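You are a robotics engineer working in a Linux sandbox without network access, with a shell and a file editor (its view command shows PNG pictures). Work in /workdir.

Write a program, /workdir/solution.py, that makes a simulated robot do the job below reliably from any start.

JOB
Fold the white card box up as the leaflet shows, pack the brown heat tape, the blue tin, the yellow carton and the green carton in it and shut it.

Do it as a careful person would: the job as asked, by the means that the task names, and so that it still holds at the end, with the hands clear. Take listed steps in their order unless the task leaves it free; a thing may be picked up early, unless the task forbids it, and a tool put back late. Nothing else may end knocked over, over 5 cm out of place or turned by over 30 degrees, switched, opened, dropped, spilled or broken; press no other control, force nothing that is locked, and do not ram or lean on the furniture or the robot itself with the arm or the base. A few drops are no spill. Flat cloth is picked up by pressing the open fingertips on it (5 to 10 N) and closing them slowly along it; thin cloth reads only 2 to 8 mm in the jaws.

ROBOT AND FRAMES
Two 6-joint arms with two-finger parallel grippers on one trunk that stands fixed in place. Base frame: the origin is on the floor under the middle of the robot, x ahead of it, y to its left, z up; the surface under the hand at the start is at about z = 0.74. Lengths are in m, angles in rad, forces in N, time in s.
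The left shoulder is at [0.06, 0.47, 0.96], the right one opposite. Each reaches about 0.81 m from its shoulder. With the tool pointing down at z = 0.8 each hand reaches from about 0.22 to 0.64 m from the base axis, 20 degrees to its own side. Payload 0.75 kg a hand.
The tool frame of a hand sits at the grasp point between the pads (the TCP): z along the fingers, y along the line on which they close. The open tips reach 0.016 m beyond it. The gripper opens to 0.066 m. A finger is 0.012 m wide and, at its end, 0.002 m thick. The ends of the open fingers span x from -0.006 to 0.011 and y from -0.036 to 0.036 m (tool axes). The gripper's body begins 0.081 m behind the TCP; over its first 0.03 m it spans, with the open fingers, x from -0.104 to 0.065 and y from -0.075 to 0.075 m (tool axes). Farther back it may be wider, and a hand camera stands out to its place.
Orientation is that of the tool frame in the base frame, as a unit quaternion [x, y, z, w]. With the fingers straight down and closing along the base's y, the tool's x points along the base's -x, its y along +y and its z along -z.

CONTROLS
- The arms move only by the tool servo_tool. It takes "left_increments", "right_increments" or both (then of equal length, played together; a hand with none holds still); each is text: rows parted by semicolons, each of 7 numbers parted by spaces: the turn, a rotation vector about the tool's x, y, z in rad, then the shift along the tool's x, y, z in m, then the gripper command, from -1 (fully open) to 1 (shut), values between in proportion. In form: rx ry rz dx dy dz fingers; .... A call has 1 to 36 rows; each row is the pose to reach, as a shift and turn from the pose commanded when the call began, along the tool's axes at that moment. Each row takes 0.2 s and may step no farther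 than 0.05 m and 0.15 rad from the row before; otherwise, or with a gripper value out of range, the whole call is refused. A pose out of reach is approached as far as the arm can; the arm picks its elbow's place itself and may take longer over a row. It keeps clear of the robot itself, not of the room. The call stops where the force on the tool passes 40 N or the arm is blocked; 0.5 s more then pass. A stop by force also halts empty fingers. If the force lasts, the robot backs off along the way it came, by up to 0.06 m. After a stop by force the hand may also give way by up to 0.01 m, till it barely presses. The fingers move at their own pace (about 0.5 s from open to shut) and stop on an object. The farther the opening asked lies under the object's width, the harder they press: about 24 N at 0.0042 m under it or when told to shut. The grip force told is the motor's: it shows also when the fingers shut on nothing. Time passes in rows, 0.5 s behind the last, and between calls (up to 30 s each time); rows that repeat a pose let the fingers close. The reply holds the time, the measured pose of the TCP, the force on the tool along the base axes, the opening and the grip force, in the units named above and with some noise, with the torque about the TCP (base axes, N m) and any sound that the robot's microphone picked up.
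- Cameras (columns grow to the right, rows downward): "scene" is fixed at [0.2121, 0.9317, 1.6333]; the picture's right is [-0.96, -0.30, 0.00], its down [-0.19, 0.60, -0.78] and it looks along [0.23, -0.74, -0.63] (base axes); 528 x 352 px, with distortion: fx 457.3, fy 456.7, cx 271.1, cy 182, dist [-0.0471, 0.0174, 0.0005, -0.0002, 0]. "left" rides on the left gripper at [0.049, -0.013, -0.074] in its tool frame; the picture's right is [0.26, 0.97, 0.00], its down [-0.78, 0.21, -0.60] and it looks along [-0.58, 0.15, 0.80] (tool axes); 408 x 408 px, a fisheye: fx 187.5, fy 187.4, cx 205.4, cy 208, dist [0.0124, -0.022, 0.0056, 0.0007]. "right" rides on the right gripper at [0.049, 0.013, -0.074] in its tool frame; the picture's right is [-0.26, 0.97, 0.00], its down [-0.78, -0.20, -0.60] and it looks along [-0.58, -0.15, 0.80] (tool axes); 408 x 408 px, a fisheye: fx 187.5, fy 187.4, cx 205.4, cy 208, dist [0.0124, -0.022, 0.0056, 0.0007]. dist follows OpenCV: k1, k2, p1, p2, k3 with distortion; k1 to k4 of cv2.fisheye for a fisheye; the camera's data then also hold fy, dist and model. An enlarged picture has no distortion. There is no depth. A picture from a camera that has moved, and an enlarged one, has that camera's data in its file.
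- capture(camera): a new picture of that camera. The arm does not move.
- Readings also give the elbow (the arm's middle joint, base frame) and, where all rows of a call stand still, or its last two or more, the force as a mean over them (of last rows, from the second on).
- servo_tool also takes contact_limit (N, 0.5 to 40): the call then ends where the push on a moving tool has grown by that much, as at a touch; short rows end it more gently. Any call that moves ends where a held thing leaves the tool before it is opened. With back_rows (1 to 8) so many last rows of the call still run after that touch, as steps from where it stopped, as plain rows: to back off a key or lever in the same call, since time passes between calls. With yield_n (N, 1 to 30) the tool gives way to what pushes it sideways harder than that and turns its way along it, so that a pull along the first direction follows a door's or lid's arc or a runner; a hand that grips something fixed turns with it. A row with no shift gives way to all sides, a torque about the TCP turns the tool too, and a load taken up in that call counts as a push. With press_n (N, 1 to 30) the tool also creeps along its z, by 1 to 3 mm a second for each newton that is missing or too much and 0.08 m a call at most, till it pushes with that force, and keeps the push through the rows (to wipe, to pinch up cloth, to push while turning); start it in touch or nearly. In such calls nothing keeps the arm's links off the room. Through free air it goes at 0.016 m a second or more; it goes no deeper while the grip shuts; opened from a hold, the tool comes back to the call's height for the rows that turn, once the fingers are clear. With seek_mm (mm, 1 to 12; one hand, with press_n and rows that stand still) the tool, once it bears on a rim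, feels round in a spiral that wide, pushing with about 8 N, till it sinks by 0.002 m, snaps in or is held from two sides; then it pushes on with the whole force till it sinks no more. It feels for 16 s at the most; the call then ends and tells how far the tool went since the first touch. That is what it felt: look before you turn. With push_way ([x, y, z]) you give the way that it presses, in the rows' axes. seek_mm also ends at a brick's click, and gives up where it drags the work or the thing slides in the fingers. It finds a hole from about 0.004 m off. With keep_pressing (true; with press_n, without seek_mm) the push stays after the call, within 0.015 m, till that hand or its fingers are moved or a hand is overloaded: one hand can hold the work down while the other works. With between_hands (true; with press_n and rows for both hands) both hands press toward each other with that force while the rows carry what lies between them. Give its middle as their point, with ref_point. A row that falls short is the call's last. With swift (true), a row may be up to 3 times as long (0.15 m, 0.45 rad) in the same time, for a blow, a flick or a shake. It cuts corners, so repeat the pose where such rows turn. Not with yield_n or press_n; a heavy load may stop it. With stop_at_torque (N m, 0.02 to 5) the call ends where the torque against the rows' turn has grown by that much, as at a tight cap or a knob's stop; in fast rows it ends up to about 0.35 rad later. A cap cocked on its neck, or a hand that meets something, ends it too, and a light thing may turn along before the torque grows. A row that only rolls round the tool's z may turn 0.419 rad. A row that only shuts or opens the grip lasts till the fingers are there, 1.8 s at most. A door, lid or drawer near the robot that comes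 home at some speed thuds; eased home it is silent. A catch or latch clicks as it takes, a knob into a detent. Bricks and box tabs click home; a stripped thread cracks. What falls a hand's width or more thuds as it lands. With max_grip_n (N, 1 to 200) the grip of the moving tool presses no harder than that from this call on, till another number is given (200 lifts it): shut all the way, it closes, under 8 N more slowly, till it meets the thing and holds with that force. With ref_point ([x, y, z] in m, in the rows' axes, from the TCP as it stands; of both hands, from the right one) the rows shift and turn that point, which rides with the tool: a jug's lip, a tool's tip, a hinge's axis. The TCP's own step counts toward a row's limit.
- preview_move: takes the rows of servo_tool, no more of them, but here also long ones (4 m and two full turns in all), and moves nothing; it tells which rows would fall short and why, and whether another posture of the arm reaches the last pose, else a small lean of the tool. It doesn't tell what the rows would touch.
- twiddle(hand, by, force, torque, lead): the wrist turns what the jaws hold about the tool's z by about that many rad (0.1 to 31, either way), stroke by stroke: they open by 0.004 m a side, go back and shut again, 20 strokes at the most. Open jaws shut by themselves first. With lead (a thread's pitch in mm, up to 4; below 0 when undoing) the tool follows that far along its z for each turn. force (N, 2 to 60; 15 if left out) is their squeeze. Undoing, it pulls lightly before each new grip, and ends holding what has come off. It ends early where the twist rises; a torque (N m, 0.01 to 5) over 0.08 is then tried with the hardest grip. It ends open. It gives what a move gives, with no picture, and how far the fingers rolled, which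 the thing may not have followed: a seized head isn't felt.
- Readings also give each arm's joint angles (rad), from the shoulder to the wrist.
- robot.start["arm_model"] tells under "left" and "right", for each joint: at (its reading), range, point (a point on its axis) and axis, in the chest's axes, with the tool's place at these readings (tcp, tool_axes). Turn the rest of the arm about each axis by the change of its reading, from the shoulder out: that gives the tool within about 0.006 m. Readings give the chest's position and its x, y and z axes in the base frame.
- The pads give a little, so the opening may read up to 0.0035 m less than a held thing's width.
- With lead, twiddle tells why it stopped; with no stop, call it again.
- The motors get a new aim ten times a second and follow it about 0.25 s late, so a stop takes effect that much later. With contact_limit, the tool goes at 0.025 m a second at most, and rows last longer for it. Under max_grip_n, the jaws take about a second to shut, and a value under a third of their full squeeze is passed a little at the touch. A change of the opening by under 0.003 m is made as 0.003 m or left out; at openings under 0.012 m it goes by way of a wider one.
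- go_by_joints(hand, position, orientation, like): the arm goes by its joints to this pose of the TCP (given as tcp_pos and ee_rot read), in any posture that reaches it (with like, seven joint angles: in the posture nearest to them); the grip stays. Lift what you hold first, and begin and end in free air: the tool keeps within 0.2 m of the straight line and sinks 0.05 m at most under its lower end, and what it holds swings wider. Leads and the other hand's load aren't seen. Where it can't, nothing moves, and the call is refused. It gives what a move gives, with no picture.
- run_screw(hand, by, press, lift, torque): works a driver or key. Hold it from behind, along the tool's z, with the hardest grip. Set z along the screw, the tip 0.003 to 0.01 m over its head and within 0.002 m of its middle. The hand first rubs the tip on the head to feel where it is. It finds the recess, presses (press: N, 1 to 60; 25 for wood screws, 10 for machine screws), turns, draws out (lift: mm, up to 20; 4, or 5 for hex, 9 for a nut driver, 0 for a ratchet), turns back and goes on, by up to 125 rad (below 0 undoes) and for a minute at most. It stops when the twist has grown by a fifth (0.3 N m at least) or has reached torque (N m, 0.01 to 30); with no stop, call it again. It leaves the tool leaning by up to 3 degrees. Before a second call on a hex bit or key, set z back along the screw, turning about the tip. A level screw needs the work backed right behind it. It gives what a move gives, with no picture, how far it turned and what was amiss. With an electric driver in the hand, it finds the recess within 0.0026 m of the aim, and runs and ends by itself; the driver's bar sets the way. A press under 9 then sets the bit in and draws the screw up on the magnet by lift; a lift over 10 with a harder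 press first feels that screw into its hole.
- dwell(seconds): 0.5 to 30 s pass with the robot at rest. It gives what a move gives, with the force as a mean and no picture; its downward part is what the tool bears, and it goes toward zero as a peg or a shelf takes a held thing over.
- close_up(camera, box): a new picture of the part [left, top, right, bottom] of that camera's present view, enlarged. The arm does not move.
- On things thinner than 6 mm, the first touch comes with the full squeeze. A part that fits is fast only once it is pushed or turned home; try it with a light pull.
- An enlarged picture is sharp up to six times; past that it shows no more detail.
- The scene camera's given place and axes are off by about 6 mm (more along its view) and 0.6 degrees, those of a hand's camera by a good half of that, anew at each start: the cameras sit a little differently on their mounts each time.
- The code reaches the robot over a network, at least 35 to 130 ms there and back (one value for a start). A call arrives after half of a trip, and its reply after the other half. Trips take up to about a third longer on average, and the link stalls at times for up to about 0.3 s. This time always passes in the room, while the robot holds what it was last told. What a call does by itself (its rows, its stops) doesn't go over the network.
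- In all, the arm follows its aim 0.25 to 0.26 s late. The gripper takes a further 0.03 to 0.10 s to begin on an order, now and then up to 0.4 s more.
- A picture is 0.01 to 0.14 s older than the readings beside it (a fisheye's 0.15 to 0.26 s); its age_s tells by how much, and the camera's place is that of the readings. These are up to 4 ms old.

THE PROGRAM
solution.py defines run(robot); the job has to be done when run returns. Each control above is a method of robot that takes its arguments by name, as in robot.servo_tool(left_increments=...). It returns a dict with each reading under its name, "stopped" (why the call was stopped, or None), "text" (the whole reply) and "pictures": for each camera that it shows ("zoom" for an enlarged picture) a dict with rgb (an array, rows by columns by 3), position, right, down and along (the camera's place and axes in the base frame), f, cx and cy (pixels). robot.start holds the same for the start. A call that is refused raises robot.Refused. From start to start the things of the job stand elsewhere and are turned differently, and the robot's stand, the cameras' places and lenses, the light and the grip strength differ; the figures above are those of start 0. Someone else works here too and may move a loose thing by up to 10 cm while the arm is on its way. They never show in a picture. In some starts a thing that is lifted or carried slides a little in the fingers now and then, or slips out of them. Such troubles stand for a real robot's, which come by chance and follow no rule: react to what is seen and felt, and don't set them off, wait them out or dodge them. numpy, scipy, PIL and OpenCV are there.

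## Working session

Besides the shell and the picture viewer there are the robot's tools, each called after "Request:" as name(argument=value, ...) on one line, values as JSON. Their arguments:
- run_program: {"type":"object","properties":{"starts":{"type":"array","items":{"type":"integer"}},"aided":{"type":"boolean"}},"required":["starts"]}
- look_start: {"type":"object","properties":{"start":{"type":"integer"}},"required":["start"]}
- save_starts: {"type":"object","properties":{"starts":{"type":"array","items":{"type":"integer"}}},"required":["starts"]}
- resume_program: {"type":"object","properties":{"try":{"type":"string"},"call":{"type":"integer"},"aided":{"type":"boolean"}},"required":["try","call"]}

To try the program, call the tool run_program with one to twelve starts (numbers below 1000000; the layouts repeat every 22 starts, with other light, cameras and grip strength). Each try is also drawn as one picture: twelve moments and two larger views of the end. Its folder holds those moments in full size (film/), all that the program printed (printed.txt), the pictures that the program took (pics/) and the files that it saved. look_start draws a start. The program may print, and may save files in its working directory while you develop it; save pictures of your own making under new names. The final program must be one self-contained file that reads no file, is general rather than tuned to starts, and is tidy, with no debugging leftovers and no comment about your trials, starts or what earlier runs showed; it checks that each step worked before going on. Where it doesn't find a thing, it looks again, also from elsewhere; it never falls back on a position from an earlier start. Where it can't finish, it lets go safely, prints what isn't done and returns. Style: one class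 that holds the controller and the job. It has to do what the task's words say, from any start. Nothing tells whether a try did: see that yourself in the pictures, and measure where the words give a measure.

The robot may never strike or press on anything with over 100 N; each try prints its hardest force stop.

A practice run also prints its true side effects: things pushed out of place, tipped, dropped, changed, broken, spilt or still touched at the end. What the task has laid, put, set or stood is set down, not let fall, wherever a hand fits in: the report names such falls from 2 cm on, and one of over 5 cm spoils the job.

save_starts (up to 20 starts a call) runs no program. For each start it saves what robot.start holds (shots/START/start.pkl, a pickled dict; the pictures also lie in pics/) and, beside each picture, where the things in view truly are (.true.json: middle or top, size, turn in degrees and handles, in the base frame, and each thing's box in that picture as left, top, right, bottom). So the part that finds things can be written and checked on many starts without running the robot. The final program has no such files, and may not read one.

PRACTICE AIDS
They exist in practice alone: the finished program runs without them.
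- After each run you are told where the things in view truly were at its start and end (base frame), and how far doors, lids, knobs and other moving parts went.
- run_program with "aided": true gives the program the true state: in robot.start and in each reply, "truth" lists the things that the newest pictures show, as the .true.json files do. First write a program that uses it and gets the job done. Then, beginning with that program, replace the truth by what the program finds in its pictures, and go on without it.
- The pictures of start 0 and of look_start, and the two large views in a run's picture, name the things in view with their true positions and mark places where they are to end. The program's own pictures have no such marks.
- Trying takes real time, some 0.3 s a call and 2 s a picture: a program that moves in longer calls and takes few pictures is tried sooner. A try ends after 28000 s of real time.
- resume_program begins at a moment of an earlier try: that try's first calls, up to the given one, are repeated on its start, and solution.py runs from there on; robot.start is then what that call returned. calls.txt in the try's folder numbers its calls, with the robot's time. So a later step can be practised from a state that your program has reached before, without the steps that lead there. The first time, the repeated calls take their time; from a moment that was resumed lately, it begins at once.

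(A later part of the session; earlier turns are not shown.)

```bash
cd /workdir; sed -n 520,1012p src/c_job.py
```

```text
        crease, shut = self.crease('front', towards=-X), 9 * MM
        outer = apply(crease.frame, (CARD / 2, 0, 7 * MM))
        self.move(speed=0.03, hold=2, left=leaned(-5, 25 * MM))
        outer[2] -= np.clip(self.miss('left')[2], -3 * MM, 6 * MM)
        self.move(speed=0.03, hold=1, left=leaned(-5, 25 * MM))
        self.note('deep', 'left'); self.peek('left', 'deep')
        for _ in range(6):
            width = self.opening['left']
            self.move(speed=0.03, hold=1, left=leaned(-5, width, -MM))
            widths = np.linspace(width, shut, 7)[1:]
            self.move(speed=0.02, hold=4, left=[leaned(lean, w, 6 * MM) for lean, w in zip(leans, widths)])
            self.note('pried', 'left'); self.peek('left', 'pried')
            if self.opening['left'] < shut + 1.2 * MM:
                break
        else:
            return
        for lean, push in ((-6.5, 0), (-9, 8), (-12, 14)):
            self.move(speed=0.02, hold=5, left=leaned(lean, shut, shut, push))
            self.note('back', 'left'); self.peek('left', 'back')
            if self.heard.count('click') >= 2:
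                return

    def leave_front(self):
        """Open the jaws wide as they rise: a wall that has not locked springs against them and would be lifted along."""
        crease, held, width = self.crease('front', towards=-X), self.planned('left'), self.opening['left']
        R = crease.frame[:3, :3] @ crease.upright
        upright = pose(R, apply(held, TIP) - R @ TIP)
        self.move(speed=0.03, hold=2, left=[(held, width + 3 * MM), (shift(18 * MM * Z) @ upright, width + 6 * MM),
                                            (shift(32 * MM * Z) @ upright, JAW_MAX)])
        self.move(speed=0.08, hold=2, left=shift(74 * MM * Z) @ upright)

    def seat_front(self, attempt):
        """Press the rolled wall down till its tabs click home."""
        self.stand_by('right')
        on = self.at((0, 0.066, 0.0405), self.leaning('left', 0))
        self.arrive('left', shift(8 * MM * Z) @ on, JAW_MAX)
        self.move(speed=0.015, hold=4, left=[on] + [(on, None, -force * Z) for force in np.linspace(0, 20 + 4 * attempt, 5)])
        self.note('seat', 'left'); self.peek('left', 'seat')
        self.let_go('left')
        for name in FRONT:
            self.expect(name, 89.5, 0.7)
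        if attempt > 1 or self.heard.count('click') >= 2:
            self.locked = (*FRONT, 'front ear+', 'front ear-', 'side+', 'side-')

    def fold_front(self):
        self.heard = ''
        self.until('raising the front wall', lambda: self.fold('front') > 25, self.raise_front, FRONT)
        self.until('rolling the front wall over', lambda: self.fold('front') > 82 and self.front_shape().sum() > 255,
                   self.roll_front, FRONT)
        self.until('locking the front wall', lambda: self.locked, self.seat_front)
        for hand in HANDS:
            self.stand_by(hand)

    # ------------------------------------------------------------ the back wall and the lid

    def raise_back(self, attempt):
        """Swing the lid and the back wall up by the near wing."""
        top, rest = 76, 45

        def pinch(back, opening=0.0, up=0.0):
            R = self.box()[:3, :3] @ self.leaning('right', np.interp(back, (0, top), (10, -18)))
            tip = apply(self.frames_with(back=back)['wing-'], (-0.0963, -0.16, 0)) + R[:, 2] * 6 * MM + up * Z
            return pose(R, tip - R @ TIP), opening

        start = self.fold('back')
        self.arrive('right', *pinch(start, 0.03, 0.04))
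        self.hold_down('left', 0.03, 0.02, lean=26, opening=0.04, force=14)
        self.move(speed=0.05, right=pinch(start, 0.03))
        self.move(speed=0.01, grip=8, hold=4, right=pinch(start, 0, MM))
        self.move(speed=0.05, grip=8, hold=25, right=[pinch(a) for a in np.linspace(start, top, 11)])
        self.note('lifted', 'right'); self.peek('right', 'lifted')
        self.move(speed=0.06, grip=8, right=[pinch(a) for a in np.linspace(top, rest, 5)])
        free = pinch(rest)[0]
        self.move(speed=0.06, hold=2, right=[(free, 0.025), shift(self.box()[:3, :3] @ (0, 0.025, 0.03)) @ free])
        self.expect('back', 33, 7)
        self.expect('lid', 0, 3)
        self.expect('wing-', 91, 4)
        self.look('right', MM)

    def bring_lid(self):
        """Push the back wall upright and the lid most of the way over, while the left hand keeps the box in place."""
        R = self.box()[:3, :3] @ self.leaning('right', 55)

        def under(back, lid):
            end = apply(self.frames_with(back=back, lid=lid)['lid'], (0, -0.244, -CARD / 2))
            return pose(R, end - R @ np.array([-8.2, 0, -4]) * MM), 0.04

        def behind(back, lid, along, force=0.0):
            frame = self.frames_with(back=back, lid=lid)['lid']
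            return pose(R, apply(frame, (0, -0.1097 - along, -CARD / 2 - 4 * MM)) - R @ TIP), 0.04, force * frame[:3, 2]

        steady = self.leaning('left', 42)
        self.arrive('left', self.at((0, 0.068, 0.075), steady), 0.05, hold=2)
        self.look('left')
        on = self.at((0, 0.068, 0.043), steady)
        self.move(speed=0.03, hold=1, left=[on, (on, 0.05, self.box()[:3, :3] @ (0, -2, -12))])
        back, lid = self.fold('back'), self.fold('lid')
        if back + lid < 55:
            path = [under(back - 6, 0), under(back, 0), under(back + 6, 4), under(back + 13, 9),
                    behind(back + 20, 14, 0.113), behind(back + 26, 14, 0.08), behind(66, 12, 0.05, 1)]
        else:
            path = [behind(back - 6, lid, 0.05), behind(back, lid, 0.05)]
        self.arrive('right', shift(self.box()[:3, :3] @ (0, -0.02, 0.005)) @ path[0][0], 0.04)
        self.move(speed=0.06, hold=2, right=path)
        shapes = np.maximum((back, min(lid, 72)), ((78, 16), (88, 32), (90, 45), (90, 58), (90, 72)))
        self.move(speed=0.05, hold=2, right=[behind(*shape, 0.048, 2) for shape in shapes])
        self.expect('back', 90.5, 0.7)
        self.expect('lid', 69, 3.4)
        self.expect('flap', 64, 3.4)
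        for side in '+-':
            self.expect('back ear' + side, 90, 2)
        self.move(speed=0.03, hold=1, left=[(shift(MM * Y) @ on, 0.05), self.at((0, 0.095, 0.065), steady)])

    def roof(self, lid, flap, wider=0.0, up=0.0):
        """The left hand astride the lid's end: one fingertip on the lid, the other on the flap."""
        frames = self.frames_with(back=91, lid=lid, flap=flap)
        on_lid, on_flap = apply(frames['lid'], (0, -0.2266, -CARD / 2)), apply(frames['flap'], (0, -0.2616, -CARD / 2))
        x = -self.box()[:3, 0]
        z = np.cross(x, unit(on_flap - on_lid))
        R = axes(-np.sign(z[2]) * z, x)
        return pose(R, (on_lid + on_flap) / 2 - up * R[:, 2] - R @ TIP), np.linalg.norm(on_flap - on_lid) + wider

    def tuck_flap(self, short):
        """With the right hand behind the back wall, the left bends the flap in past the front wall and presses the lid home.

        Jaws that land too far out grip the flap by its edges and bend nothing, so they may be set this much short."""
        def backstop(off, height, force=0.0):
            return self.at((0, -0.0765 - off, height), self.leaning('right', 48)), 0.05, force * ahead

        def bend(lid, flap, force=0.0, down=0.0, **how):
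            place, opening = self.roof(lid, flap, **how)
            return shift(-short * ahead) @ place, opening, -force * ahead - down * Z

        self.arrive('left', *self.roof(self.fold('lid'), self.fold('flap'), 0.02, 0.04), hold=2)
        self.look('left', 2 * MM, least=0.58)
        lid, flap, ahead = self.fold('lid'), self.fold('flap'), self.box()[:3, 1]
        if not (50 < lid < 82 and self.fold('back') > 84):
            raise Setback('it has not come over')
        self.move(speed=0.03, hold=2, left=[bend(lid, flap, wider=0.014, up=0.025), bend(lid + 5, flap, wider=0.011)])
        away = shift(8 * MM * (Z - ahead)) @ self.planned('right')
        self.move(speed=0.05, hold=1, right=[away, backstop(0.012, 0.052), backstop(0.012, 0.03), backstop(0, 0.03)])
        self.peek('left', 'behind')
        self.move(speed=0.012, hold=3, left=[bend(68, flap), bend(70, 108, 1.8)], right=[backstop(0, 0.03), backstop(0, 0.03, 1.8)])
        self.note('bent', 'left'); self.peek('left', 'bent')
        if self.opening['left'] > self.asked['left'] + 6 * MM:
            self.move(speed=0.05, hold=2, left=(self.planned('left'), 0.05))
            raise Setback('the flap has not bent')
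        self.move(speed=0.02, hold=3, left=[bend(77, 108, 1.8), bend(83, 108, 1.8, 2)])
        self.note('low', 'left'); self.peek('left', 'low')
        level = axes(-Z, -X)
        self.move(speed=0.02, hold=3, left=[bend(83, 108, 0, 1), (self.at((0, 0.058, 0.05), turn(-X * 8 * DEG) @ level), 0.03, -2 * Z),
                                            self.at((0, 0.056, 0.046), level), (self.at((0, 0.056, 0.0395), level), 0.03, -10 * Z)])
        self.note('pressed', 'left'); self.peek('left', 'pressed')
        self.move(speed=0.05, right=(shift(0.02 * Z - 0.03 * ahead) @ self.planned('right'), 0.05))

    def press_lid(self):
        on = self.at((0, 0.054, 0.0395), axes(-Z, -X))
        self.arrive('left', shift(35 * MM * Z) @ on, 0.03)
        self.move(speed=0.02, hold=3, left=[on, (on, None, -10 * Z)])

    def shut_lid(self, attempt):
        try:
            if self.fold('back') + self.fold('lid') < 160:
                self.bring_lid()
                self.tuck_flap(3 * MM * (attempt % 2))
            else:
                self.press_lid()
            self.let_go('left')
            for name, angle in (('back', 88), ('lid', 93), ('flap', 86), ('wing+', 92), ('wing-', 92)):
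                self.expect(name, angle, 3)
            self.overlook('left')
            if self.in_sight(self.look('left', 6 * MM, least=0.55)):
                raise Setback('it has sprung open')
        except Setback:
            for name, angle in (('back', 50), ('lid', 42), ('flap', 66)):
                self.expect(name, angle, 10)
            raise

    # ------------------------------------------------------------ the things to pack

    def find_items(self, packed=()):
        """Look over the table, from one place after another, till the things have been seen, but for those packed."""
        best = {item.name: 0.55 * (item.name in packed) for item in self.items}
        for hand, ahead in (('left', 22), ('right', 22), ('left', 0), ('right', 0), ('left', -15), ('right', 35)):
            self.overlook(hand, ahead)
            view = self.picture(hand)
            for item in self.items:
                place, fill = self.see_item(view, item, np.array([0.48, 0.05, TABLE_Z]), 0.36)
                self.tell(item, place, fill)
                if fill > best[item.name]:
                    best[item.name] = fill
                    self.record(item, place)
            if min(best.values()) > 0.5:
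                break
        missing = [name for name, fill in best.items() if fill < 0.33]
        if missing:
            raise Trouble(f'the {missing[0]} cannot be found')
        self.free_x = max(self.free_x, *(item.pose[0, 3] for item in self.items))

    def in_sight(self, view):
        """How many of the things a picture shows in their places."""
        return sum(self.see_item(view, item, item.pose[:3, 3], 0.01)[1] > 0.3 for item in self.items)

    def record(self, item, place):
        """Note where a thing lies, with its foot on the box's floor or on the table, whichever is under it."""
        inside = covers(0, apply(inv(self.box()), place[None, :3, 3]))[0]
        item.pose = shift((TABLE_Z + inside * CARD - place[2, 3]) * Z) @ place
        item.in_box = inv(self.box()) @ item.pose if inside else None

    def grasp(self, place, heading, lean, height=4 * MM):
        """Tool pose at a thing in this place, leaning towards the heading, where the hand's camera is."""
        R = turn(Z * heading) @ turn(Y * lean * DEG) @ axes(-Z, X)
        return pose(R, place[:3, 3] + (height + 5 * MM * np.sin(lean * DEG)) * Z - R @ TIP)

    def room(self, hand, tool, opening, item):
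        """How much room a hand has in this pose among the box, the other things and the stands behind them."""
        if not in_reach(self.arm[hand], tool):
            return -np.inf
        fingers, body = apply(tool, finger_points(opening)), apply(tool, HAND_BODY)
        fingers = np.r_[fingers, apply(tool, np.linspace(-0.5, 0.5, 27)[:, None] * opening * Y)]
        frames, others = self.frames(), [other for other in self.items if other is not item]
        return min(distance_to_box(frames, fingers[fingers[:, 2] > TABLE_Z + 0.012]), distance_to_box(frames, body) - 6 * MM,
                   body[:, 2].min() - TABLE_Z - 0.02, self.free_x + 0.04 - (body[:, 0] - 0.55 * (body[:, 2] - TABLE_Z)).max(),
                   *(distance_to_item(other, fingers) for other in others))

    def carry_path(self, start, goal, hold):
        """Tool poses that take a thing just over the height of the box's walls, and round the raised lid."""
        start, over = (shift((TABLE_Z + CARRY - place[2, 3]) * Z) @ place for place in (start, goal))
        box, path = self.box(), [self.grasp(start, hold.heading, hold.lean)]
        u, v, _ = apply(inv(box), start[:3, 3])
        if v < -0.17 and u < 0.16:
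            path.append(self.lifted(hold.hand, shift((0.16 - u) * box[:3, 0]) @ path[0], 0))
        if v < -0.06:
            beside = shift(box[:3, :3] @ (0.125 - u, -0.05 - v, 0)) @ start
            heading = rotvec(goal)[2] + SIDE[hold.hand] * 115 * DEG
            path.append(self.lifted(hold.hand, self.grasp(beside, heading, max(hold.lean, hold.end)), 0))
        return path + [self.grasp(over, hold.turned, hold.end)]

    def way_is_free(self, item, start, goal, hold):
        """Whether the hand and the thing in it get past the box's panels."""
        path, frames = self.carry_path(start, goal, hold), self.frames()
        held = apply(inv(path[0]), item_rim(item, start) + (TABLE_Z + CARRY - start[2, 3]) * Z)
        tools = (blend(a, b, t) for a, b in zip(path, path[1:]) for t in np.linspace(0, 1, 12))
        return all(distance_to_box(frames, apply(tool, held)) > 2 * MM and distance_to_box(frames, apply(tool, HAND_BODY)) > 7 * MM
                   for tool in tools)

    def best_hold(self, item, start, goal, carried):
        """The hand, and its heading and lean at the start and at the goal, that leave most room; None if there is none."""
        def costs(hand, place, heading, opening):
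            rooms = {lean: self.room(hand, self.grasp(place, heading, lean, height), opening, item) for lean in leans}
            return {lean: abs(lean - 12) / 2 + 6 * max(6 - room / MM, 0) for lean, room in rooms.items() if room > 0}

        options = []
        leans, height = (range(0, 31, 6), 4 * MM) if carried else (range(0, 46, 9), ITEM_HEIGHT)
        openings = item.width + np.array([14, 6]) * MM if carried else (item.span, item.span)
        for hand in HANDS:
            home = np.arctan2(*(self.arm[hand].point[1] - start[:3, 3])[1::-1])
            headings = home + np.arange(-3, 4) * 20 * DEG
            if carried and not item.round:
                headings = rotvec(start)[2] + np.array([0, np.pi])
            for heading in (h for h in headings if abs(wrap(h - home)) < 110 * DEG):
                turned = rotvec(goal)[2] + SIDE[hand] * np.pi / 2 if carried else heading
                starts = costs(hand, start, heading, openings[0])
                ends = costs(hand, goal, turned, openings[1]) if starts else {}
                options += [SimpleNamespace(cost=starts[a] + ends[b] + abs(a - b) + 8 * abs(wrap(heading - turned)), hand=hand,
                                            heading=heading, turned=turned, lean=a, end=b, height=height, opening=openings[0])
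                            for a in starts for b in ends if not carried or abs(a - b) < 7]
        options.sort(key=lambda option: option.cost)
        return next((hold for hold in options if not carried or self.way_is_free(item, start, goal, hold)), None)

    def see_again(self, hand, item, near):
        """Where a thing lies that should be near this pose. Glare can hide it, so the camera may try another side."""
        here, seen = self.planned(hand), []
        for roll in (0, 35, -35):
            if roll:
                self.travel(hand, [(self.lifted(hand, here @ pose(turn(Z * roll * DEG)), 15 * MM), JAW_MAX)], hold=3)
            seen.append(self.see_item(self.picture(hand), item, near[:3, 3], 0.04))
            self.tell(item, *seen[-1])
            if seen[-1][1] > 0.65:
                break
        place, fill = max(seen, key=lambda found: found[1])
        if fill < 0.35:
            raise Setback('it is not where it was')
        return place

    def approach(self, item, hold):
        """Bring a hand down to a thing, after a close look has shown that it still lies there."""
        hand = hold.hand
        self.note_plan(item, hold)
        self.stand_by(OTHER[hand])
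        self.reach(hand, self.lifted(hand, self.grasp(item.pose, hold.heading, hold.lean), 45 * MM), JAW_MAX, hold=3)
        place = self.see_again(hand, item, item.pose)
        turned = 0 if item.round else wrap(2 * rotvec(place @ inv(item.pose))[2]) / 2
        if np.linalg.norm(gap(place, item.pose)[:3]) > 12 * MM or abs(turned) > 12 * DEG:
            raise Setback('it has been moved')
        self.record(item, place)
        hold.heading += turned
        self.move(speed=0.06, hold=1, **{hand: (self.grasp(place, hold.heading, hold.lean, 23 * MM), hold.opening)})
        self.settle(hand, within=1.5 * MM)
        self.move(speed=0.04, hold=1, **{hand: self.grasp(place, hold.heading, hold.lean, hold.height)})
        self.settle(hand, within=2 * MM, tries=1)
        self.note('at', hand)

    def leave(self, hand, item, place):
        """Lift a hand off a thing, and see where that has come to lie."""
        start = self.planned(hand)
        self.move(speed=0.08, hold=3, **{hand: [start, self.lifted(hand, start, 45 * MM), (self.lifted(hand, start, 60 * MM), JAW_MAX)]})
        self.record(item, self.see_again(hand, item, place))

    def free_track(self, item, step):
        """Whether a thing can slide so far without meeting the box, the other things or what lies around."""
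        x, y, _ = item.pose[:3, 3] + step
        if x > self.free_x or not min(-0.16, item.pose[1, 3]) <= y <= max(0.25, item.pose[1, 3]):
            return False
        track = np.concatenate([item_rim(item, shift(t * step) @ item.pose) for t in np.linspace(0.3, 1, 6)])
        return (all(distance_to_item(other, track) > 3 * MM for other in self.items if other is not item)
                and distance_to_box(self.frames(), track + CARD / 2 * Z) > 2 * MM)

    def shove(self, item, suits):
        """Slide a thing under the fingertips to the nearest free place that suits."""
        ways = [turn(Z * angle) @ X for angle in np.arange(0, 360, 15) * DEG]
        for step in (far * way for far in np.arange(0.015, 0.17, 0.01) for way in ways):
            goal = shift(step) @ item.pose
            hold = self.free_track(item, step) and suits(goal) and self.best_hold(item, item.pose, goal, carried=False)
            if hold:
                break
        else:
            raise Trouble(f'there is no free place for the {item.name}')
        self.approach(item, hold)
        start, end = self.planned(hold.hand), self.grasp(goal, hold.heading, hold.end, hold.height)
        push = 2 * unit(step) - 5 * Z
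        self.move(speed=0.05, hold=2, **{hold.hand: [(start, None, -5 * Z), (blend(start, end, 0.1), None, push), (end, None, push)]})
        self.note('shoved', hold.hand)
        self.leave(hold.hand, item, goal)

    def holds(self, hand, item):
        return -6 * MM < self.opening[hand] - item.width < 5 * MM

    def lower(self, hand, tool):
        self.move(speed=0.05, hold=1, **{hand: [shift(40 * MM * Z) @ tool, shift(22 * MM * Z) @ tool]})
        self.settle(hand, within=1.2 * MM)
        self.move(speed=0.03, hold=2, **{hand: [tool, (tool, 0, -2 * Z)]})
        self.note('down', hand)

    def release(self, hand, item, place):
        self.carrying = False
        self.move(speed=0.03, hold=3, **{hand: (self.planned(hand), item.width + 6 * MM)})
        self.leave(hand, item, place)

    def carry(self, item, goal, hold):
        """Take a thing, carry it just over the height of the box's walls, and set it down at the goal.

        If the box is no longer there, or something is in the way, the thing is put back where it lay."""
        def check():
            if not self.holds(hand, item):
                raise Setback('it is not in the fingers')

        hand, box = hold.hand, self.box()
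        self.approach(item, hold)
        origin, taken = item.pose, self.planned(hand)
        self.move(hold=6, grip=ITEM_GRIP, **{hand: (taken, 0)})
        self.note('gripped', hand, item.width)
        check()
        self.carrying = True
        path = [shift(self.miss(hand)[2] * Z) @ stop for stop in self.carry_path(origin, goal, hold)]
        in_hand = apply(inv(self.tool(hand)), origin[:3, 3]) * (1, 0, 1)
        try:
            self.move(speed=0.1, hold=3, **{hand: path})
            check()
            self.look(hand, 1.5 * MM, least=0.45)
            if not self.lies_at(box, 10 * MM):
                raise Setback('the box has been moved')
            goal = self.box() @ inv(box) @ goal
            down = self.grasp(goal, hold.turned, hold.end)
            self.lower(hand, shift(goal[:3, 3] - apply(down, in_hand)) @ down)
        except Setback:
            if self.holds(hand, item):
                self.move(speed=0.08, **{hand: [(stop, 0) for stop in path[::-1]]})
                self.lower(hand, taken)
                self.release(hand, item, origin)
            raise
        item.moves += 1
        self.release(hand, item, goal)

    def bring(self, what, item, done, move):
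        """Move a thing till it is where it is wanted, finding everything anew if it gets lost on the way."""
        def step(attempt):
            try:
                move(item)
            except Setback as setback:
                print(f'{what}: {setback}')
                self.withdraw()
                self.find_box()
                self.find_items([other.name for other in self.items if other is not item and other.in_box is not None])

        self.until(what, lambda: done(item), step, tries=8)

    def clear_way(self, places):
        """Set aside the things that lie where the blank or the fingers will be at these working places."""
        poses = [blend(a, b, t) for a, b in zip([self.box()] + places, places) for t in np.linspace(0.2, 1, 5)]
        swept = np.concatenate([apply(box, RIMS.at) for box in poses] + [apply(box, FINGER_SPOTS) for box in places])
        for item in self.items:
            self.bring(f'setting the {item.name} aside', item, lambda item: distance_to_item(item, swept) > 3 * MM,
                       lambda item: self.shove(item, lambda place: distance_to_item(item, swept, place) > 10 * MM))

    def inside(self, item, place):
        u, v = np.abs(apply(inv(self.box()), item_corners(item, place))[:, :2] - (0, -5 * MM)).max(0)
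        return u < 70 * MM and v < 63 * MM

    def slot(self, item):
        """The place in the box that is nearest to the one meant for a thing, and as free of the others as can be."""
        def cost(step):
            place = self.box() @ pose(turn(Z * np.pi / 2), (*(item.slot + step), CARD / 2))
            room = min(distance_to_item(other, item_rim(item, place)) for other in self.items if other is not item)
            return np.linalg.norm(step) + 10 * max(4 * MM - room, 0) + (not self.inside(item, place))

        steps = np.arange(-0.036, 0.037, 0.003)
        return self.box() @ shift((*(item.slot + min(((u, v) for u in steps for v in steps), key=cost)), CARD / 2))

    def packed(self, item):
        """In its place in the box, or in the box where it cannot be put any better."""
        return self.inside(item, item.pose) and (item.moves > 2 or np.linalg.norm(gap(item.pose, self.slot(item))[:2]) < 7 * MM
                                                 or not self.best_hold(item, item.pose, self.slot(item), carried=True))

    def pack_item(self, item):
        def handy(place):
            nearby = [shift(5 * MM * way) @ place for way in (X, -X, Y, -Y)]
            return all(self.best_hold(item, start, goal, carried=True) for start in nearby)

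        goal = self.slot(item)
        hold = self.best_hold(item, item.pose, goal, carried=True)
        if hold:
            self.carry(item, goal, hold)
        else:
            self.shove(item, handy)

    def pack(self):
        self.find_items()
        for item in self.items:
            self.bring(f'packing the {item.name}', item, self.packed, self.pack_item)
        self.overlook('left')
        if self.in_sight(self.look('left')) < len(self.items):
            raise Setback('not everything is in the box')

    # ------------------------------------------------------------ the job

    def make_room(self):
        self.find_items()
        self.clear_way(PLACES)
        self.withdraw()

    def make_sides(self):
        self.make_room()
        self.slide_box(PLACES[0])
        self.fold_sides()

    def make_front(self):
        self.make_room()
        self.fold_front()

    def make_lid(self):
        self.make_room()
        self.slide_box(PLACES[1])
        self.crease_lid()
        self.slide_box(PLACES[2])
        self.until('raising the back wall', lambda: self.fold('back') > 22, self.raise_back, ['back', 'lid'])

    def shut(self):
        self.until('shutting the lid', lambda: self.fold('back') > 80 and self.fold('back') + self.fold('lid') > 174,
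                   self.shut_lid, ['back', 'lid', 'flap'])

    def see_through(self, what, step):
        """Whether a step of the job got done; after a mishap it is taken up again from how things stand."""
        for attempt in range(3):
            try:
                if attempt:
                    self.recover()
                step()
                self.save(what)
                return True
            except (Trouble, self.robot.Refused) as trouble:
                print(f'{what}: {trouble}')
        return False

    def do_job(self):
        steps = [('finding the blank', self.get_bearings), ('folding the sides', self.make_sides), ('folding the ears', self.fold_ears),
                 ('folding the front wall', self.make_front), ('folding the back wall and the lid', self.make_lid),
                 ('packing', self.pack), ('shutting the box', self.shut)][self.stage:]
        while steps and self.see_through(*steps[0]):
            steps.pop(0)
            self.stage += 1
        self.see_through('taking the hands away', self.withdraw)
        print('Not done: ' + ', '.join(what for what, _ in steps) if steps else 'The box is folded, packed and shut.')
```

```bash
cd /workdir; cat src/b_ctrl.py
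```

```text
# ---------------------------------------------------------------- what is estimated from pictures

def make_state():
    """Slots of the estimated state, and the spread of each before anything is seen."""
    spreads = {'box': [0.5, 0.5, 0.2 * MM, 0.1 * DEG, 0.1 * DEG, 3], 'folds': [0.3 * DEG] * len(PANELS.names),
               'jitter': [0.3 * MM] * 3 + [0.08 * DEG] * 3}
    for hand in HANDS:
        spreads[hand] = [0.8 * DEG] * 3 + [1.8 * DEG] * 3 + [4 * MM] * 3 + [0.2 * DEG] * 3 + [2 * MM] * 2
        spreads[hand + ' mount'] = [3.5 * MM] * 3 + [0.35 * DEG] * 3
    ends = np.cumsum([len(s) for s in spreads.values()])
    slots = {name: np.arange(end - len(s), end) for (name, s), end in zip(spreads.items(), ends)}
    return slots, np.concatenate(list(spreads.values()))


SLOT, SPREAD = make_state()


def nudged(T, by):
    return pose(turn(by[3:]) @ T[:3, :3], T[:3, 3] + by[:3])


class Trouble(Exception):
    """Something that the job cannot get past."""


class Setback(Trouble):
    """Something after which the step can be tried again."""


class BoxPacker:
    def __init__(self, robot):
        self.robot = robot
        start = robot.start
        chest = pose(Rotation.from_matrix(np.array(start['chest axes']).T).as_matrix(), start['chest position'])
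        self.arm = {h: make_arm(start['arm_model'][h], chest) for h in HANDS}
        self.x, self.cov = np.zeros(len(SPREAD)), np.diag(SPREAD ** 2)
        self.x[SLOT['box'][[0, 1, 5]]] = 0.38, 0.06, -0.1
        self.q, self.opening, self.aim, self.plan, self.asked = {}, {}, {}, {}, {}
        self.sense, self.rested, self.trim, self.push, self.parking, self.parked = {}, {}, {}, {}, {}, {}
        self.white, self.items, self.heard, self.locked = dict.fromkeys(HANDS, 0), make_items(), '', ()
        self.place, self.carrying, self.free_x, self.interrupted = None, False, 0.56, set()
        self.take(start)
        self.mount = {}
        for h in HANDS:
            self.start_from_rest(h)
            self.mount[h] = inv(self.aim[h]) @ make_view(start['pictures'][h]).told
            self.parking[h] = self.joints_for(h, pose(self.leaning(h, 0), (0.38, 0.04 + SIDE[h] * 0.37, TABLE_Z + 0.15)))

    # ------------------------------------------------------------ kinematics with the estimated errors

    def take(self, reply):
        """Keep a reply; the joint angles are refined with the steadier reading of the tool."""
        self.reply = self.listen(reply)
        for h in HANDS:
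            told = pose(Rotation.from_quat(reply[h + '_ee_rot']).as_matrix(), reply[h + '_tcp_pos'])
            self.q[h] = self.joints_near(h, told, np.array(reply[h + '_joint angles'])[JOINTS])
            self.opening[h] = max(reply[h + '_grip_width'], 0)

    def listen(self, reply):
        self.heard += ' '.join(re.findall(r'heard:(.*)', reply.get('text', '')))
        return reply

    def joints_near(self, hand, told, q):
        T, J, _ = forward(self.arm[hand], q)
        weight = np.array([1 / (0.2 * MM)] * 3 + [1 / (0.06 * DEG)] * 3) ** 2
        return q + np.linalg.solve(J.T @ (J * weight[:, None]) + np.eye(6) / (0.06 * DEG) ** 2, J.T @ (weight * gap(T, told)))

    def true_tool(self, hand, q, x=None):
        errors = (self.x if x is None else x)[SLOT[hand]]
        T, J, points = forward(self.arm[hand], q + errors[:6])
        T[:3, 3] += errors[6:9] + errors[12] * unit(points[2] - points[1]) + errors[13] * unit(points[4] - points[2])
        return about(np.array([0.35, 0, TABLE_Z]), errors[9:12], 1) @ T, J

    def tool(self, hand):
        return self.true_tool(hand, self.q[hand])[0]

    def solve(self, hand, target, q):
        """Joint angles near q that truly put the tool there, or None."""
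        low, high = self.arm[hand].limits.T + np.array([[0.025], [-0.025]])
        low[2] = 0.3
        for _ in range(30):
            T, J = self.true_tool(hand, q)
            miss = gap(T, target)
            if np.abs(miss).max() < 3e-5:
                return q
            step = J.T @ np.linalg.solve(J @ J.T + 1e-5 * np.eye(6), miss)
            q = np.clip(q + step / max(1, np.abs(step).max() / 0.3), low, high)
        return q if np.abs(miss).max() < 1e-3 else None

    # ------------------------------------------------------------ moving

    def route(self, hand, stops, speed, q=None):
        """Rows (joint angles, opening, push) through stops of (pose, opening, push); None if one is out of reach."""
        q = self.plan[hand] if q is None else q
        last, rows = (self.true_tool(hand, q)[0], self.asked[hand], self.push[hand]), []
        for stop in stops:
            g = gap(last[0], stop[0])
            n = int(np.ceil(max(np.linalg.norm(g[:3]) / (0.2 * speed), np.linalg.norm(g[3:]) / min(0.12, 1.2 * speed), 1e-3)))
            for t in np.arange(1, n + 1) / n:
                q = self.solve(hand, blend(last[0], stop[0], t), q)
                if q is None:
                    return None
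                rows.append((q, (1 - t) * last[1] + t * stop[1], (1 - t) * last[2] + t * stop[2]))
            last = stop
        return rows

    def move(self, speed=0.06, hold=0, grip=None, braced=False, firm=False, **stops):
        """Lead each named hand through its stops: a pose, or (pose, opening), or (pose, opening, push in N).

        With braced, the other hand, which holds the box down, leans against the sideways part of the push.
        With firm, the shoulder's friction adds to a downward push and never takes from it."""
        routes = {}
        for h, path in stops.items():
            full, opening = [], self.asked[h]
            for stop in path if isinstance(path, list) else [path]:
                stop = stop if isinstance(stop, tuple) else (stop,)
                opening = stop[1] if len(stop) > 1 and stop[1] is not None else opening
                full.append((stop[0], opening, np.asarray(stop[2], float) if len(stop) > 2 else np.zeros(3)))
            routes[h] = self.route(h, full, speed)
            if routes[h] is None:
                raise Setback(f'the {h} hand cannot reach a place')
        if braced:
            other = OTHER[h]
            routes[other] = [(self.plan[other], self.asked[other], np.r_[-0.6 * push[:2], self.push[other][2]])
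                             for _, _, push in routes[h]]
        self.play(routes, hold, firm, grip)

    def play(self, routes, hold=0, firm=False, grip=None):
        """Send rows to the arms, each aim leading its plan by what the joints will give to sag, friction and push."""
        grip = grip or (ITEM_GRIP if self.carrying else 200)
        count = max(len(rows) for rows in routes.values())
        aims = {}
        for h, rows in routes.items():
            aims[h] = []
            for q, opening, push in rows + rows[-1:] * (count - len(rows)):
                bend = forward(self.arm[h], q)[1][:3].T @ push / STIFFNESS
                travel = q + bend / 4 - self.rested[h]
                moving = np.abs(travel) > 0.06 * DEG
                self.sense[h] = np.where(moving, np.sign(travel), self.sense[h])
                self.rested[h] = self.rested[h] + moving * travel
                if firm and push[2] < 0:
                    self.sense[h][1] = np.sign(forward(self.arm[h], q)[1][2, 1] * push[2])
                lead = servo_lag(self.arm[h], q, self.sense[h]) + bend + self.trim[h]
                aims[h].append((forward(self.arm[h], q + lead)[0], opening))
            self.plan[h], self.asked[h], self.push[h] = rows[-1]
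        steps, last = [], {h: self.aim[h] for h in aims}
        for k in range(count):
            sizes = [np.linalg.norm(gap(last[h], aims[h][k][0]).reshape(2, 3), axis=1) / (0.048, 0.145) for h in aims]
            n = max(1, int(np.ceil(np.max(sizes))))
            steps += [{h: (blend(last[h], aims[h][k][0], (i + 1) / n), aims[h][k][1]) for h in aims} for i in range(n)]
            last = {h: aims[h][k][0] for h in aims}
        steps += steps[-1:] * hold
        while steps:
            text, part = {}, steps[:36]
            for h in part[0]:
                rows = [(inv(self.aim[h]) @ step[h][0], 1 - 2 * np.clip(step[h][1] / JAW_MAX, 0, 1)) for step in part]
                text[h + '_increments'] = '; '.join(' '.join('%.6f' % v for v in (*rotvec(D), *D[:3, 3], shut)) for D, shut in rows)
            self.take(self.robot.servo_tool(**text, max_grip_n=grip))
            self.aim.update({h: T for h, (T, _) in part[-1].items()})
            self.after_call(aims)
            why, steps = self.reply['stopped'], steps[36:]
            short = re.search(r'row (\d+).*short by', self.reply['text'])
            if why and 'left the tool' in why and not self.carrying:
                idle = {h: (self.aim[h], self.asked[h]) for h in HANDS}
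                steps = [{**idle, **step} for step in part[int(re.search(r'row (\d+)', why)[1]) - 1:] + steps]
                self.aim = {h: forward(self.arm[h], self.q[h])[0] for h in HANDS}
                steps.insert(0, {h: (blend(self.aim[h], T, 0.5), opening) for h, (T, opening) in steps[0].items()})
            elif why or short:
                aim = {**self.aim, **{h: T for h, (T, _) in part[int(short[1]) - 1].items()}} if not why else {}
                for h in HANDS:
                    self.start_from_rest(h)
                self.aim.update(aim)
                self.interrupted = set(HANDS)
                raise Setback(why or 'a move fell short')

    def start_from_rest(self, hand):
        self.aim[hand] = forward(self.arm[hand], self.q[hand])[0]
        self.plan[hand], self.rested[hand], self.asked[hand] = self.q[hand], self.q[hand], self.opening[hand]
        self.sense[hand], self.trim[hand], self.push[hand] = np.zeros(6), np.zeros(6), np.zeros(3)

    def after_call(self, aims):
        pass

    def joints_for(self, hand, target):
        """The joint angles for a pose with the elbow up and the wrist bent the usual way, or None."""
        wrist = apply(target, -0.2 * Z) - self.arm[hand].point[1]
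        waist = self.arm[hand].at[0] + np.sign(self.arm[hand].axis[0, 2]) * wrap(
            np.arctan2(wrist[1], wrist[0]) - np.arctan2(*(self.arm[hand].point[4] - self.arm[hand].point[1])[1::-1]))
        for swing, roll in ((0, 0), (0, 2), (0, -2), (1.3, 0), (-1.3, 0), (1.3, -2), (-1.3, 2), (2.3, -2), (-2.3, 2)):
            q = self.solve(hand, target, np.array([waist, 0.5, 1.4, swing, 1.0, roll]))
            if q is not None and q[4] > 0:
                return q
        return None

    def travel(self, hand, stops, hold=0):
        """Swing a hand through free air by its joints, through stops of (pose, opening)."""
        q, opening, rows, self.trim[hand] = self.plan[hand], self.asked[hand], [], np.zeros(6)
        for target, width in stops:
            end = self.joints_for(hand, target)
            if end is None:
                raise Setback(f'the {hand} hand cannot reach a place')
            shifted = np.linalg.norm(gap(self.true_tool(hand, q)[0], target)[:3])
            n = int(np.ceil(max(shifted / 0.04, np.abs(end - q).max() / 0.12, 1e-3)))
            rows += [(q + t * (end - q), opening + t * (width - opening), np.zeros(3)) for t in np.arange(1, n + 1) / n]
            q, opening = end, width
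        self.play({hand: rows}, hold)

    def miss(self, hand):
        """Shift from where the fingertips are planned to be to where they are."""
        return apply(self.tool(hand), TIP) - apply(self.true_tool(hand, self.plan[hand])[0], TIP)

    def follow(self, hand, stops, **options):
        """Lead a hand against a load, and learn on the way what its joints lack of the plan."""
        for k in range(0, len(stops), 3):
            self.move(hold=1, **options, **{hand: stops[k:k + 3]})
            self.trim[hand] += 0.8 * np.clip(self.plan[hand] - self.q[hand], -1.5 * DEG, 1.5 * DEG)
            self.note('follow', hand)

    def settle(self, *hands, within=0.8 * MM, tries=2, hold=1):
        """In free air: learn what the joints still lack of the plan, and make it up."""
        for _ in range(tries):
            off = [h for h in hands if np.linalg.norm(self.miss(h)) > within]
            if not off:
                return
            for h in off:
                lack = self.plan[h] - self.q[h]
                sense = np.where(np.abs(lack) > 0.06 * DEG, np.sign(lack), self.sense[h])
                self.trim[h] += np.clip(lack, -DEG, DEG)
                self.sense[h] = sense
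            self.play({h: [(self.plan[h], self.asked[h], self.push[h])] for h in off}, hold)

    # ------------------------------------------------------------ seeing

    def box(self, x=None):
        b = (self.x if x is None else x)[SLOT['box']]
        return pose(turn(Z * b[5]) @ turn((b[3], b[4], 0)), (b[0], b[1], TABLE_Z + CARD / 2 + b[2]))

    def frames(self):
        return panel_frames(self.box(), self.x[SLOT['folds']])

    def fold(self, name):
        """A crease's angle in degrees."""
        return self.x[SLOT['folds'][PANELS.index[name]]] / DEG

    def loosen(self, slots, spread):
        self.cov[slots, slots] += np.square(spread)

    def forget(self, slots, value, spread):
        slots = np.atleast_1d(slots)
        self.cov[slots, :] = self.cov[:, slots] = 0
        self.x[slots], self.cov[slots, slots] = value, np.square(spread)

    def expect(self, name, angle, spread):
        self.forget(SLOT['folds'][PANELS.index[name]], angle * DEG, spread * DEG)

    def camera(self, view, x=None):
        x = self.x if x is None else x
        mount = nudged(self.mount[view.hand], x[SLOT[view.hand + ' mount']])
        return nudged(self.true_tool(view.hand, view.q, x)[0], x[SLOT['jitter']]) @ mount

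    def slopes(self, function, slots):
        """How a pose that depends on the state shifts and turns with these slots."""
        T, slopes = function(self.x), np.zeros((6, len(self.x)))
        for i in slots:
            x = self.x.copy()
            x[i] += 1e-5
            slopes[:, i] = gap(T, function(x)) / 1e-5
        return slopes

    def picture(self, hand):
        return self.prepare(hand, self.listen(self.robot.capture(camera=hand))['pictures'][hand])

    def prepare(self, hand, picture):
        self.forget(SLOT['jitter'], 0, SPREAD[SLOT['jitter']])
        view = make_view(picture)
        view.hand, view.q = hand, self.joints_near(hand, view.told @ inv(self.mount[hand]), self.q[hand])
        logs = cv2.GaussianBlur(np.log(view.rgb.astype(np.float32) + 6), (0, 0), 0.8)
        view.tint = logs[..., :2] - logs[..., 1:]
        view.card = cv2.GaussianBlur(np.log(view.rgb[..., 2].astype(np.float32) + 15), (0, 0), 0.7)
        view.mask = self.hand_mask(view, self.camera(view))
        view.free = (view.mask == 0) & shows(view, np.indices(view.mask.shape)[::-1].transpose(1, 2, 0))
        return view

    def refine(self, measure, rounds):
        """Fold a picture into the state. measure(cov) gives offsets in pixels, their slopes and their weights."""
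        prior, information, cov = self.x.copy(), np.linalg.inv(self.cov), self.cov
< truncated 3 characters >     for k in range(rounds):
            offsets, J, weights, reach = measure(cov, k)
            step = np.zeros(len(prior))
            for _ in range(4):
                scale = np.maximum(reach / 4, 0.5)
                w = weights / (1 + ((offsets - J @ step) / scale) ** 2) / (1.5 * scale) ** 2
                H = information + J.T @ (J * w[:, None])
                step = np.linalg.solve(H, J.T @ (w * offsets) + information @ (prior - self.x))
            self.x = self.x + step
            cov = 0.3 * cov + 0.7 * np.linalg.inv(H)
        self.cov = np.linalg.inv(H)
        return offsets - J @ step, weights

    def fit_fingers(self, hand, view):
        """Find where the hand's camera sits from the outline of its own fingertips."""
        slots = SLOT[hand + ' mount']
        points, directions = finger_rims(self.opening[hand])
        dark = cv2.GaussianBlur(-view.rgb.mean(2).astype(np.float32), (0, 0), 0.8)

        def measure(cov, k):
            mount = nudged(self.mount[hand], self.x[slots])
            pixels, G = project_with_slope(view, mount, points)
            t = np.einsum('nij,nj->ni', G, directions)
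            normals = t[:, ::-1] * (1, -1) / np.linalg.norm(t, axis=1)[:, None]
            reach = np.full(len(points), (36, 24, 16, 10, 6, 4, 3)[k])
            offsets, depth = find_falls(dark, pixels, normals, reach, 12)
            g = np.einsum('ni,nij->nj', normals, G)
            J = np.zeros((len(points), len(self.x)))
            J[:, slots] = np.c_[-g, np.cross(g, points - mount[:3, 3])]
            return offsets, J, (depth > 0) * 1.0, reach

        self.refine(measure, 7)

    def hand_mask(self, view, camera):
        """Where the fingers and the other dark parts of the robot cover the picture."""
        mask = cv2.morphologyEx((view.rgb.max(2) < 60).astype(np.uint8), cv2.MORPH_OPEN, np.ones((9, 9)))
        for hand in HANDS:
            tool = self.true_tool(hand, view.q if hand == view.hand else self.q[hand])[0]
            for side in (1, -1):
                rings = apply(tool, finger_corners(side, self.opening[hand])).reshape(4, 4, 3)
                for a, b in zip(rings, rings[1:]):
                    for t in np.linspace(0, 0.75, 4):
                        corners = np.r_[a + t * (b - a), a + (t + 0.25) * (b - a)]
                        if apply(inv(camera), corners)[:, 2].min() > 0:
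                            pixels = np.clip(project(view, camera, corners), -2000, 2000).astype(np.int32)
                            cv2.fillConvexPoly(mask, cv2.convexHull(pixels), 1)
        return cv2.dilate(mask, np.ones((7, 7))).astype(np.float32)

    def rim_pixels(self, view, camera, frames, only=None):
        """The outlines that the picture should show, each with its normal and that normal's slope in space."""
        points, along, outward, panel, faint = seen_rims(frames, camera[:3, 3], only)
        pixels, G = project_with_slope(view, camera, points)
        t = np.einsum('nij,nj->ni', G, along)
        normals = unit(t[:, ::-1] * (1, -1))
        normals *= np.sign((normals * np.einsum('nij,nj->ni', G, outward)).sum(1))[:, None]
        keep = shows(view, pixels)
        if keep.any():
            keep &= sample(view.mask, pixels) == 0
        weight = np.minimum(1, np.linalg.norm(t, axis=1) * 4 * MM / 3) * np.where(faint, 0.4, 1)
        rims = dict(points=points, pixels=pixels, normals=normals, panel=panel, faint=faint, weight=weight,
                    slope=np.einsum('ni,nij->nj', normals, G))
        return SimpleNamespace(**{name: values[keep] for name, values in rims.items()})

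    def search_box(self, view, within, only):
        """The pose on the table, this near to the last known one, where the outline of these panels fits the picture best."""
        camera, cell, half = self.camera(view), 3 * MM, 170
        eye = camera[:3, 3]
        _, pixels, free = plan_view(view, camera, np.r_[eye[:2], TABLE_Z], half, cell)
        slope = np.stack(np.gradient(sample(-view.tint.sum(2), pixels))[::-1], -1) * free[..., None]
        slope = cv2.GaussianBlur(slope / (np.linalg.norm(slope, axis=-1, keepdims=True) + 0.04), (0, 0), 1.3)
        slope[[0, -1]] = slope[:, [0, -1]] = 0
        best = self.box()
        for within in (within, 20 * MM):
            step = max(within / 36, cell)
            shifts = np.mgrid[-within:within:step, -within:within:step].reshape(2, -1).T
            shifts, turned, found = shifts[np.linalg.norm(shifts, axis=1) < within], min(5 * within, 50 * DEG), []
            for yaw in np.arange(-turned, turned, 2 * DEG):
                box = about(best[:3, 3], Z, yaw) @ best
                points, _, outward, _, faint = seen_rims(panel_frames(box, self.x[SLOT['folds']]), eye, only)
                scale = (eye[2] - TABLE_Z) / np.maximum(eye[2] - points[:, 2], MM)
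                flat, beyond = (cast(p, eye, TABLE_Z) for p in (points, points + MM * outward))
                keep = ~faint & (scale < 3)
                cells = ((flat - eye[:2])[keep, None] + scale[keep, None, None] * shifts) / cell + half
                scores = np.einsum('nsi,ni->s', sample(slope, cells), unit(flat - beyond)[keep]) if keep.any() else np.zeros(1)
                found.append((scores.max(), shift((*shifts[scores.argmax()], 0)) @ box))
            best = max(found, key=lambda f: f[0])[1]
        return best

    def fit_box(self, view, only=None, guess=None, rounds=8):
        """Fit the box's outlines to a picture, starting from a guessed pose; gives the share of them that was found."""
        own = np.r_[SLOT[view.hand], SLOT[view.hand + ' mount'], SLOT['jitter']]
        eye_slopes = self.slopes(lambda x: self.camera(view, x), own)
        box_slopes = self.slopes(self.box, SLOT['box'])
        first_camera = self.camera(view)

        def measure(cov, k):
            camera, frames = self.camera(view), self.frames()
            rims = view.rims = self.rim_pixels(view, camera, frames, only)
            if not len(rims.points):
                return np.zeros(0), np.zeros((0, len(self.x))), np.zeros(0), np.zeros(0)
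            g = rims.slope
            J = np.c_[-g, np.cross(g, rims.points - camera[:3, 3])] @ eye_slopes
            J -= np.c_[-g, np.cross(g, rims.points - frames[0, :3, 3])] @ box_slopes
            hinges = np.einsum('nij,nj->ni', frames[:, :3, :3], PANELS.axis)
            pivots = np.einsum('nij,nj->ni', frames[:, :3, :3], PANELS.pivot) + frames[:, :3, 3]
            levers = np.cross(hinges, rims.points[:, None] - pivots)
            J[:, SLOT['folds']] = (levers * g[:, None]).sum(2) * PANELS.moved_by[rims.panel]
            if guess is not None and k < 3:
                aimed = project(view, first_camera, apply(guess @ inv(frames[0]), rims.points))
                return ((aimed - rims.pixels) * rims.normals).sum(1), J, rims.weight * 10, np.full(len(J), 600)
            reach = np.clip(2.5 * np.sqrt(((J @ cov) * J).sum(1)), 2, 25)
            if guess is not None:
                reach = np.maximum(reach, 14 * 0.7 ** (k - 3))
            offsets, depth = find_falls(view.card, rims.pixels, rims.normals, reach, 0.08, rims.faint)
            found = rims.pixels + rims.normals * offsets[:, None]
            return offsets, J, rims.weight * ((depth > 0) & shows(view, found) & (sample(view.mask, found) == 0)), reach

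        rest, used = self.refine(measure, rounds + 4 * (guess is not None))
        view.hit = (np.abs(rest) < 1) & (used > 0)
        return view.hit @ view.rims.weight / (view.rims.weight.sum() + 3)

    def scan_folds(self, view, creases, shapes, within, reach):
        """Take for some creases those of the given angles at which the picture best shows the panels that hang on them."""
        slots, camera, folds = SLOT['folds'][creases], self.camera(view), self.x[SLOT['folds']].copy()
        moved = PANELS.moved_by[:, creases[0]] > 0
        white = np.clip(1.5 - np.abs(view.tint - self.white[view.hand]).max(2) / 0.12, -1, 1)
        white *= view.free * (1 - silhouette(view, camera, self.frames(), ~moved))
        odd = (shapes - self.x[slots]) / np.maximum(np.sqrt(self.cov[slots, slots]), 2 * DEG)
        likely = np.abs(odd).max(1) < np.abs(odd).max(1).min() + within
        shapes, scores = shapes[likely], -2 * np.log1p(odd[likely] ** 2).sum(1)
        for k, folds[creases] in enumerate(shapes):
            frames = panel_frames(self.box(), folds)
            rims = self.rim_pixels(view, camera, frames, moved)
            scores[k] += 0.01 * (white * silhouette(view, camera, frames, moved)).sum()
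            if len(rims.points):
                offsets, depth = find_falls(view.card, rims.pixels, rims.normals, reach, 0.06, rims.faint)
                scores[k] += rims.weight @ (np.minimum(depth / 0.2, 1) * np.exp(-(offsets / (0.6 * reach)) ** 2) - 0.3)
        self.forget(slots, shapes[scores.argmax()], 2.5 * DEG)

    def look(self, hand, slid=3 * MM, far=45 * MM, least=0.5):
        """Take a picture and learn from it where the box is now, and the angles that are in doubt.

        If the fit is poor, the box may have slid as far as `far`, or the panels that fit worst may stand otherwise."""
        view, before = self.picture(hand), (self.x, self.cov)

        def fitted(slid, bent=None):
            self.x, self.cov = before[0].copy(), before[1].copy()
            if bent is not None:
                self.loosen(SLOT['folds'][bent], 12 * DEG)
            share = self.locate(view, slid)
            seen, found = (np.bincount(view.rims.panel, view.rims.weight * hit, len(PANELS.names)) for hit in (1, view.hit))
            amiss = (seen > 6) & (found < 0.3 * seen) & ~np.isin(PANELS.names, ('base', *self.locked))
            return SimpleNamespace(share=share, found=found.sum(), slid=slid, x=self.x, cov=self.cov, amiss=amiss)

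        def better(fit, other, by):
            return other if other.share > fit.share + by and (other.found > fit.found + 3 or fit.share < 0.4) else fit

        fit = fitted(slid)
        if far and fit.share < 0.78:
            fit = better(fit, fitted(far), 0.08)
        if far and fit.amiss.any():
            fit = better(fit, fitted(fit.slid, fit.amiss), 0.03)
        self.share = fit.share
        if fit.share < least:
            self.x, self.cov = before
            raise Setback('the box is not where it was')
        self.x, self.cov = fit.x, fit.cov
        for item in self.items:
            if item.in_box is not None:
                item.pose = self.box() @ item.in_box
        return view

    def locate(self, view, slid):
        """Fit the box to a picture after it may have slid so far; gives the share of its outlines that was found."""
        self.loosen(SLOT['box'][[0, 1, 5]], min(slid, 0.1) * np.array([1, 1, 8]))
        doubtful, front, lid = self.doubtful(), [PANELS.index[name] for name in FRONT], [PANELS.index['back'], PANELS.index['lid']]
        doubtful[front[1:]] |= doubtful[front].any()
        if slid > 30 * MM:
            expected, spreads = self.x[SLOT['folds']], np.sqrt(np.diag(self.cov)[SLOT['folds']])
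            known = PANELS.moved_by @ self.doubtful(10) == 0
            guess = self.search_box(view, slid, known)
            self.x[SLOT['box'][[0, 1, 5]]] = *guess[:2, 3], rotvec(guess)[2]
            self.fit_box(view, known, guess)
            self.forget(SLOT['folds'][doubtful], expected[doubtful], spreads[doubtful])
        rough = self.x.copy(), self.cov.copy()
        if doubtful.any():
            may_be_hidden = doubtful[front[0]] & np.isin(PANELS.names, ('base', 'front ear+', 'front ear-'))
            self.fit_box(view, (PANELS.moved_by @ doubtful == 0) & ~may_be_hidden)
            if doubtful[front].any():
                self.scan_folds(view, front, FRONT_SHAPES, 2.5, 5)
            if doubtful[lid].all():
                self.scan_folds(view, lid, LID_SHAPES, 2.5, 6)
            for i in np.flatnonzero(self.doubtful()):
                least = -75 if 'ear' in PANELS.names[i] else 0
                self.scan_folds(view, [i], np.arange(least, 130, 1.5)[:, None] * DEG, np.inf, 2.5)
            angles, (self.x, self.cov) = self.x[SLOT['folds'][doubtful]], rough
            self.forget(SLOT['folds'][doubtful], angles, 2.5 * DEG)
        return self.fit_box(view)

    def doubtful(self, spread=3.5):
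        return np.diag(self.cov)[SLOT['folds']] > (spread * DEG) ** 2

    def learn_white(self, view):
        """The tint that the card has in this camera."""
        u, v = np.meshgrid(np.linspace(-0.07, 0.07, 15), np.linspace(-0.22, 0.05, 28))
        pixels = project(view, self.camera(view), apply(self.box(), np.c_[u.ravel(), v.ravel(), 0 * u.ravel()]))
        self.white[view.hand] = np.median(sample(view.tint, pixels)[shows(view, pixels) & (sample(view.mask, pixels) == 0)], 0)

    def see_item(self, view, item, centre, span):
        """The pose of a thing that lies level with this point and near it, and how well its colour fills its outline."""
        camera = self.camera(view)
        colour = np.clip(item.colour(*(view.tint - self.white[view.hand]).transpose(2, 0, 1)) / 0.05, -1, 1).astype(np.float32)
        place, top, near = shift(centre), centre[2] + ITEM_HEIGHT, min(TABLE_NEAR, self.box()[0, 3] - SIDE_U)
        for cell, span, turns in ((3 * MM, span, np.arange(0, 180, 15)), (MM, 12 * MM, np.arange(-90, 90, 6)),
                                  (0.6 * MM, 3 * MM, np.arange(-6, 7, 1.5))):
            half = int(0.06 / cell)
            grid, pixels, free = plan_view(view, camera, np.r_[place[:2, 3], top], int(span / cell) + half, cell)
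            image, found = np.where(free & (grid[..., 0] > near), sample(colour, pixels), -0.7 if cell > 2 * MM else 0), []
            for angle in [0] if item.round else turns * DEG:
                turned = place @ pose(turn(Z * angle))
                corners = np.r_[item_corners(item, turned), item_corners(item, turned, ITEM_HEIGHT)]
                cells = (cast(corners, camera[:3, 3], top) - place[:2, 3]) / cell + half
                inside = np.zeros((2 * half + 1,) * 2, np.uint8)
                cv2.fillConvexPoly(inside, cv2.convexHull(np.round(16 * cells).astype(np.int32)), 1, shift=4)
                around = cv2.dilate(inside, np.ones((2 * int(7 * MM / cell) + 1,) * 2)) - inside
                kernel = -1.0 * around / around.sum()
                if item.hole:
                    hole = cv2.circle(np.zeros_like(inside), (half, half), round(item.hole / 2 / cell), 1, -1)
                    cv2.circle(inside, (half, half), round((item.hole + 6 * MM) / 2 / cell), 0, -1)
                    kernel = 0.7 * kernel - 0.5 * hole / hole.sum()
                kernel += inside / inside.sum()
                score, where = best_match(image, kernel)
                found.append((score, pose(turned[:3, :3], grid[where] - ITEM_HEIGHT * Z), kernel))
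            _, place, kernel = max(found, key=lambda f: f[0])
        return place, best_match(np.maximum(image, 0), kernel)[0]
```

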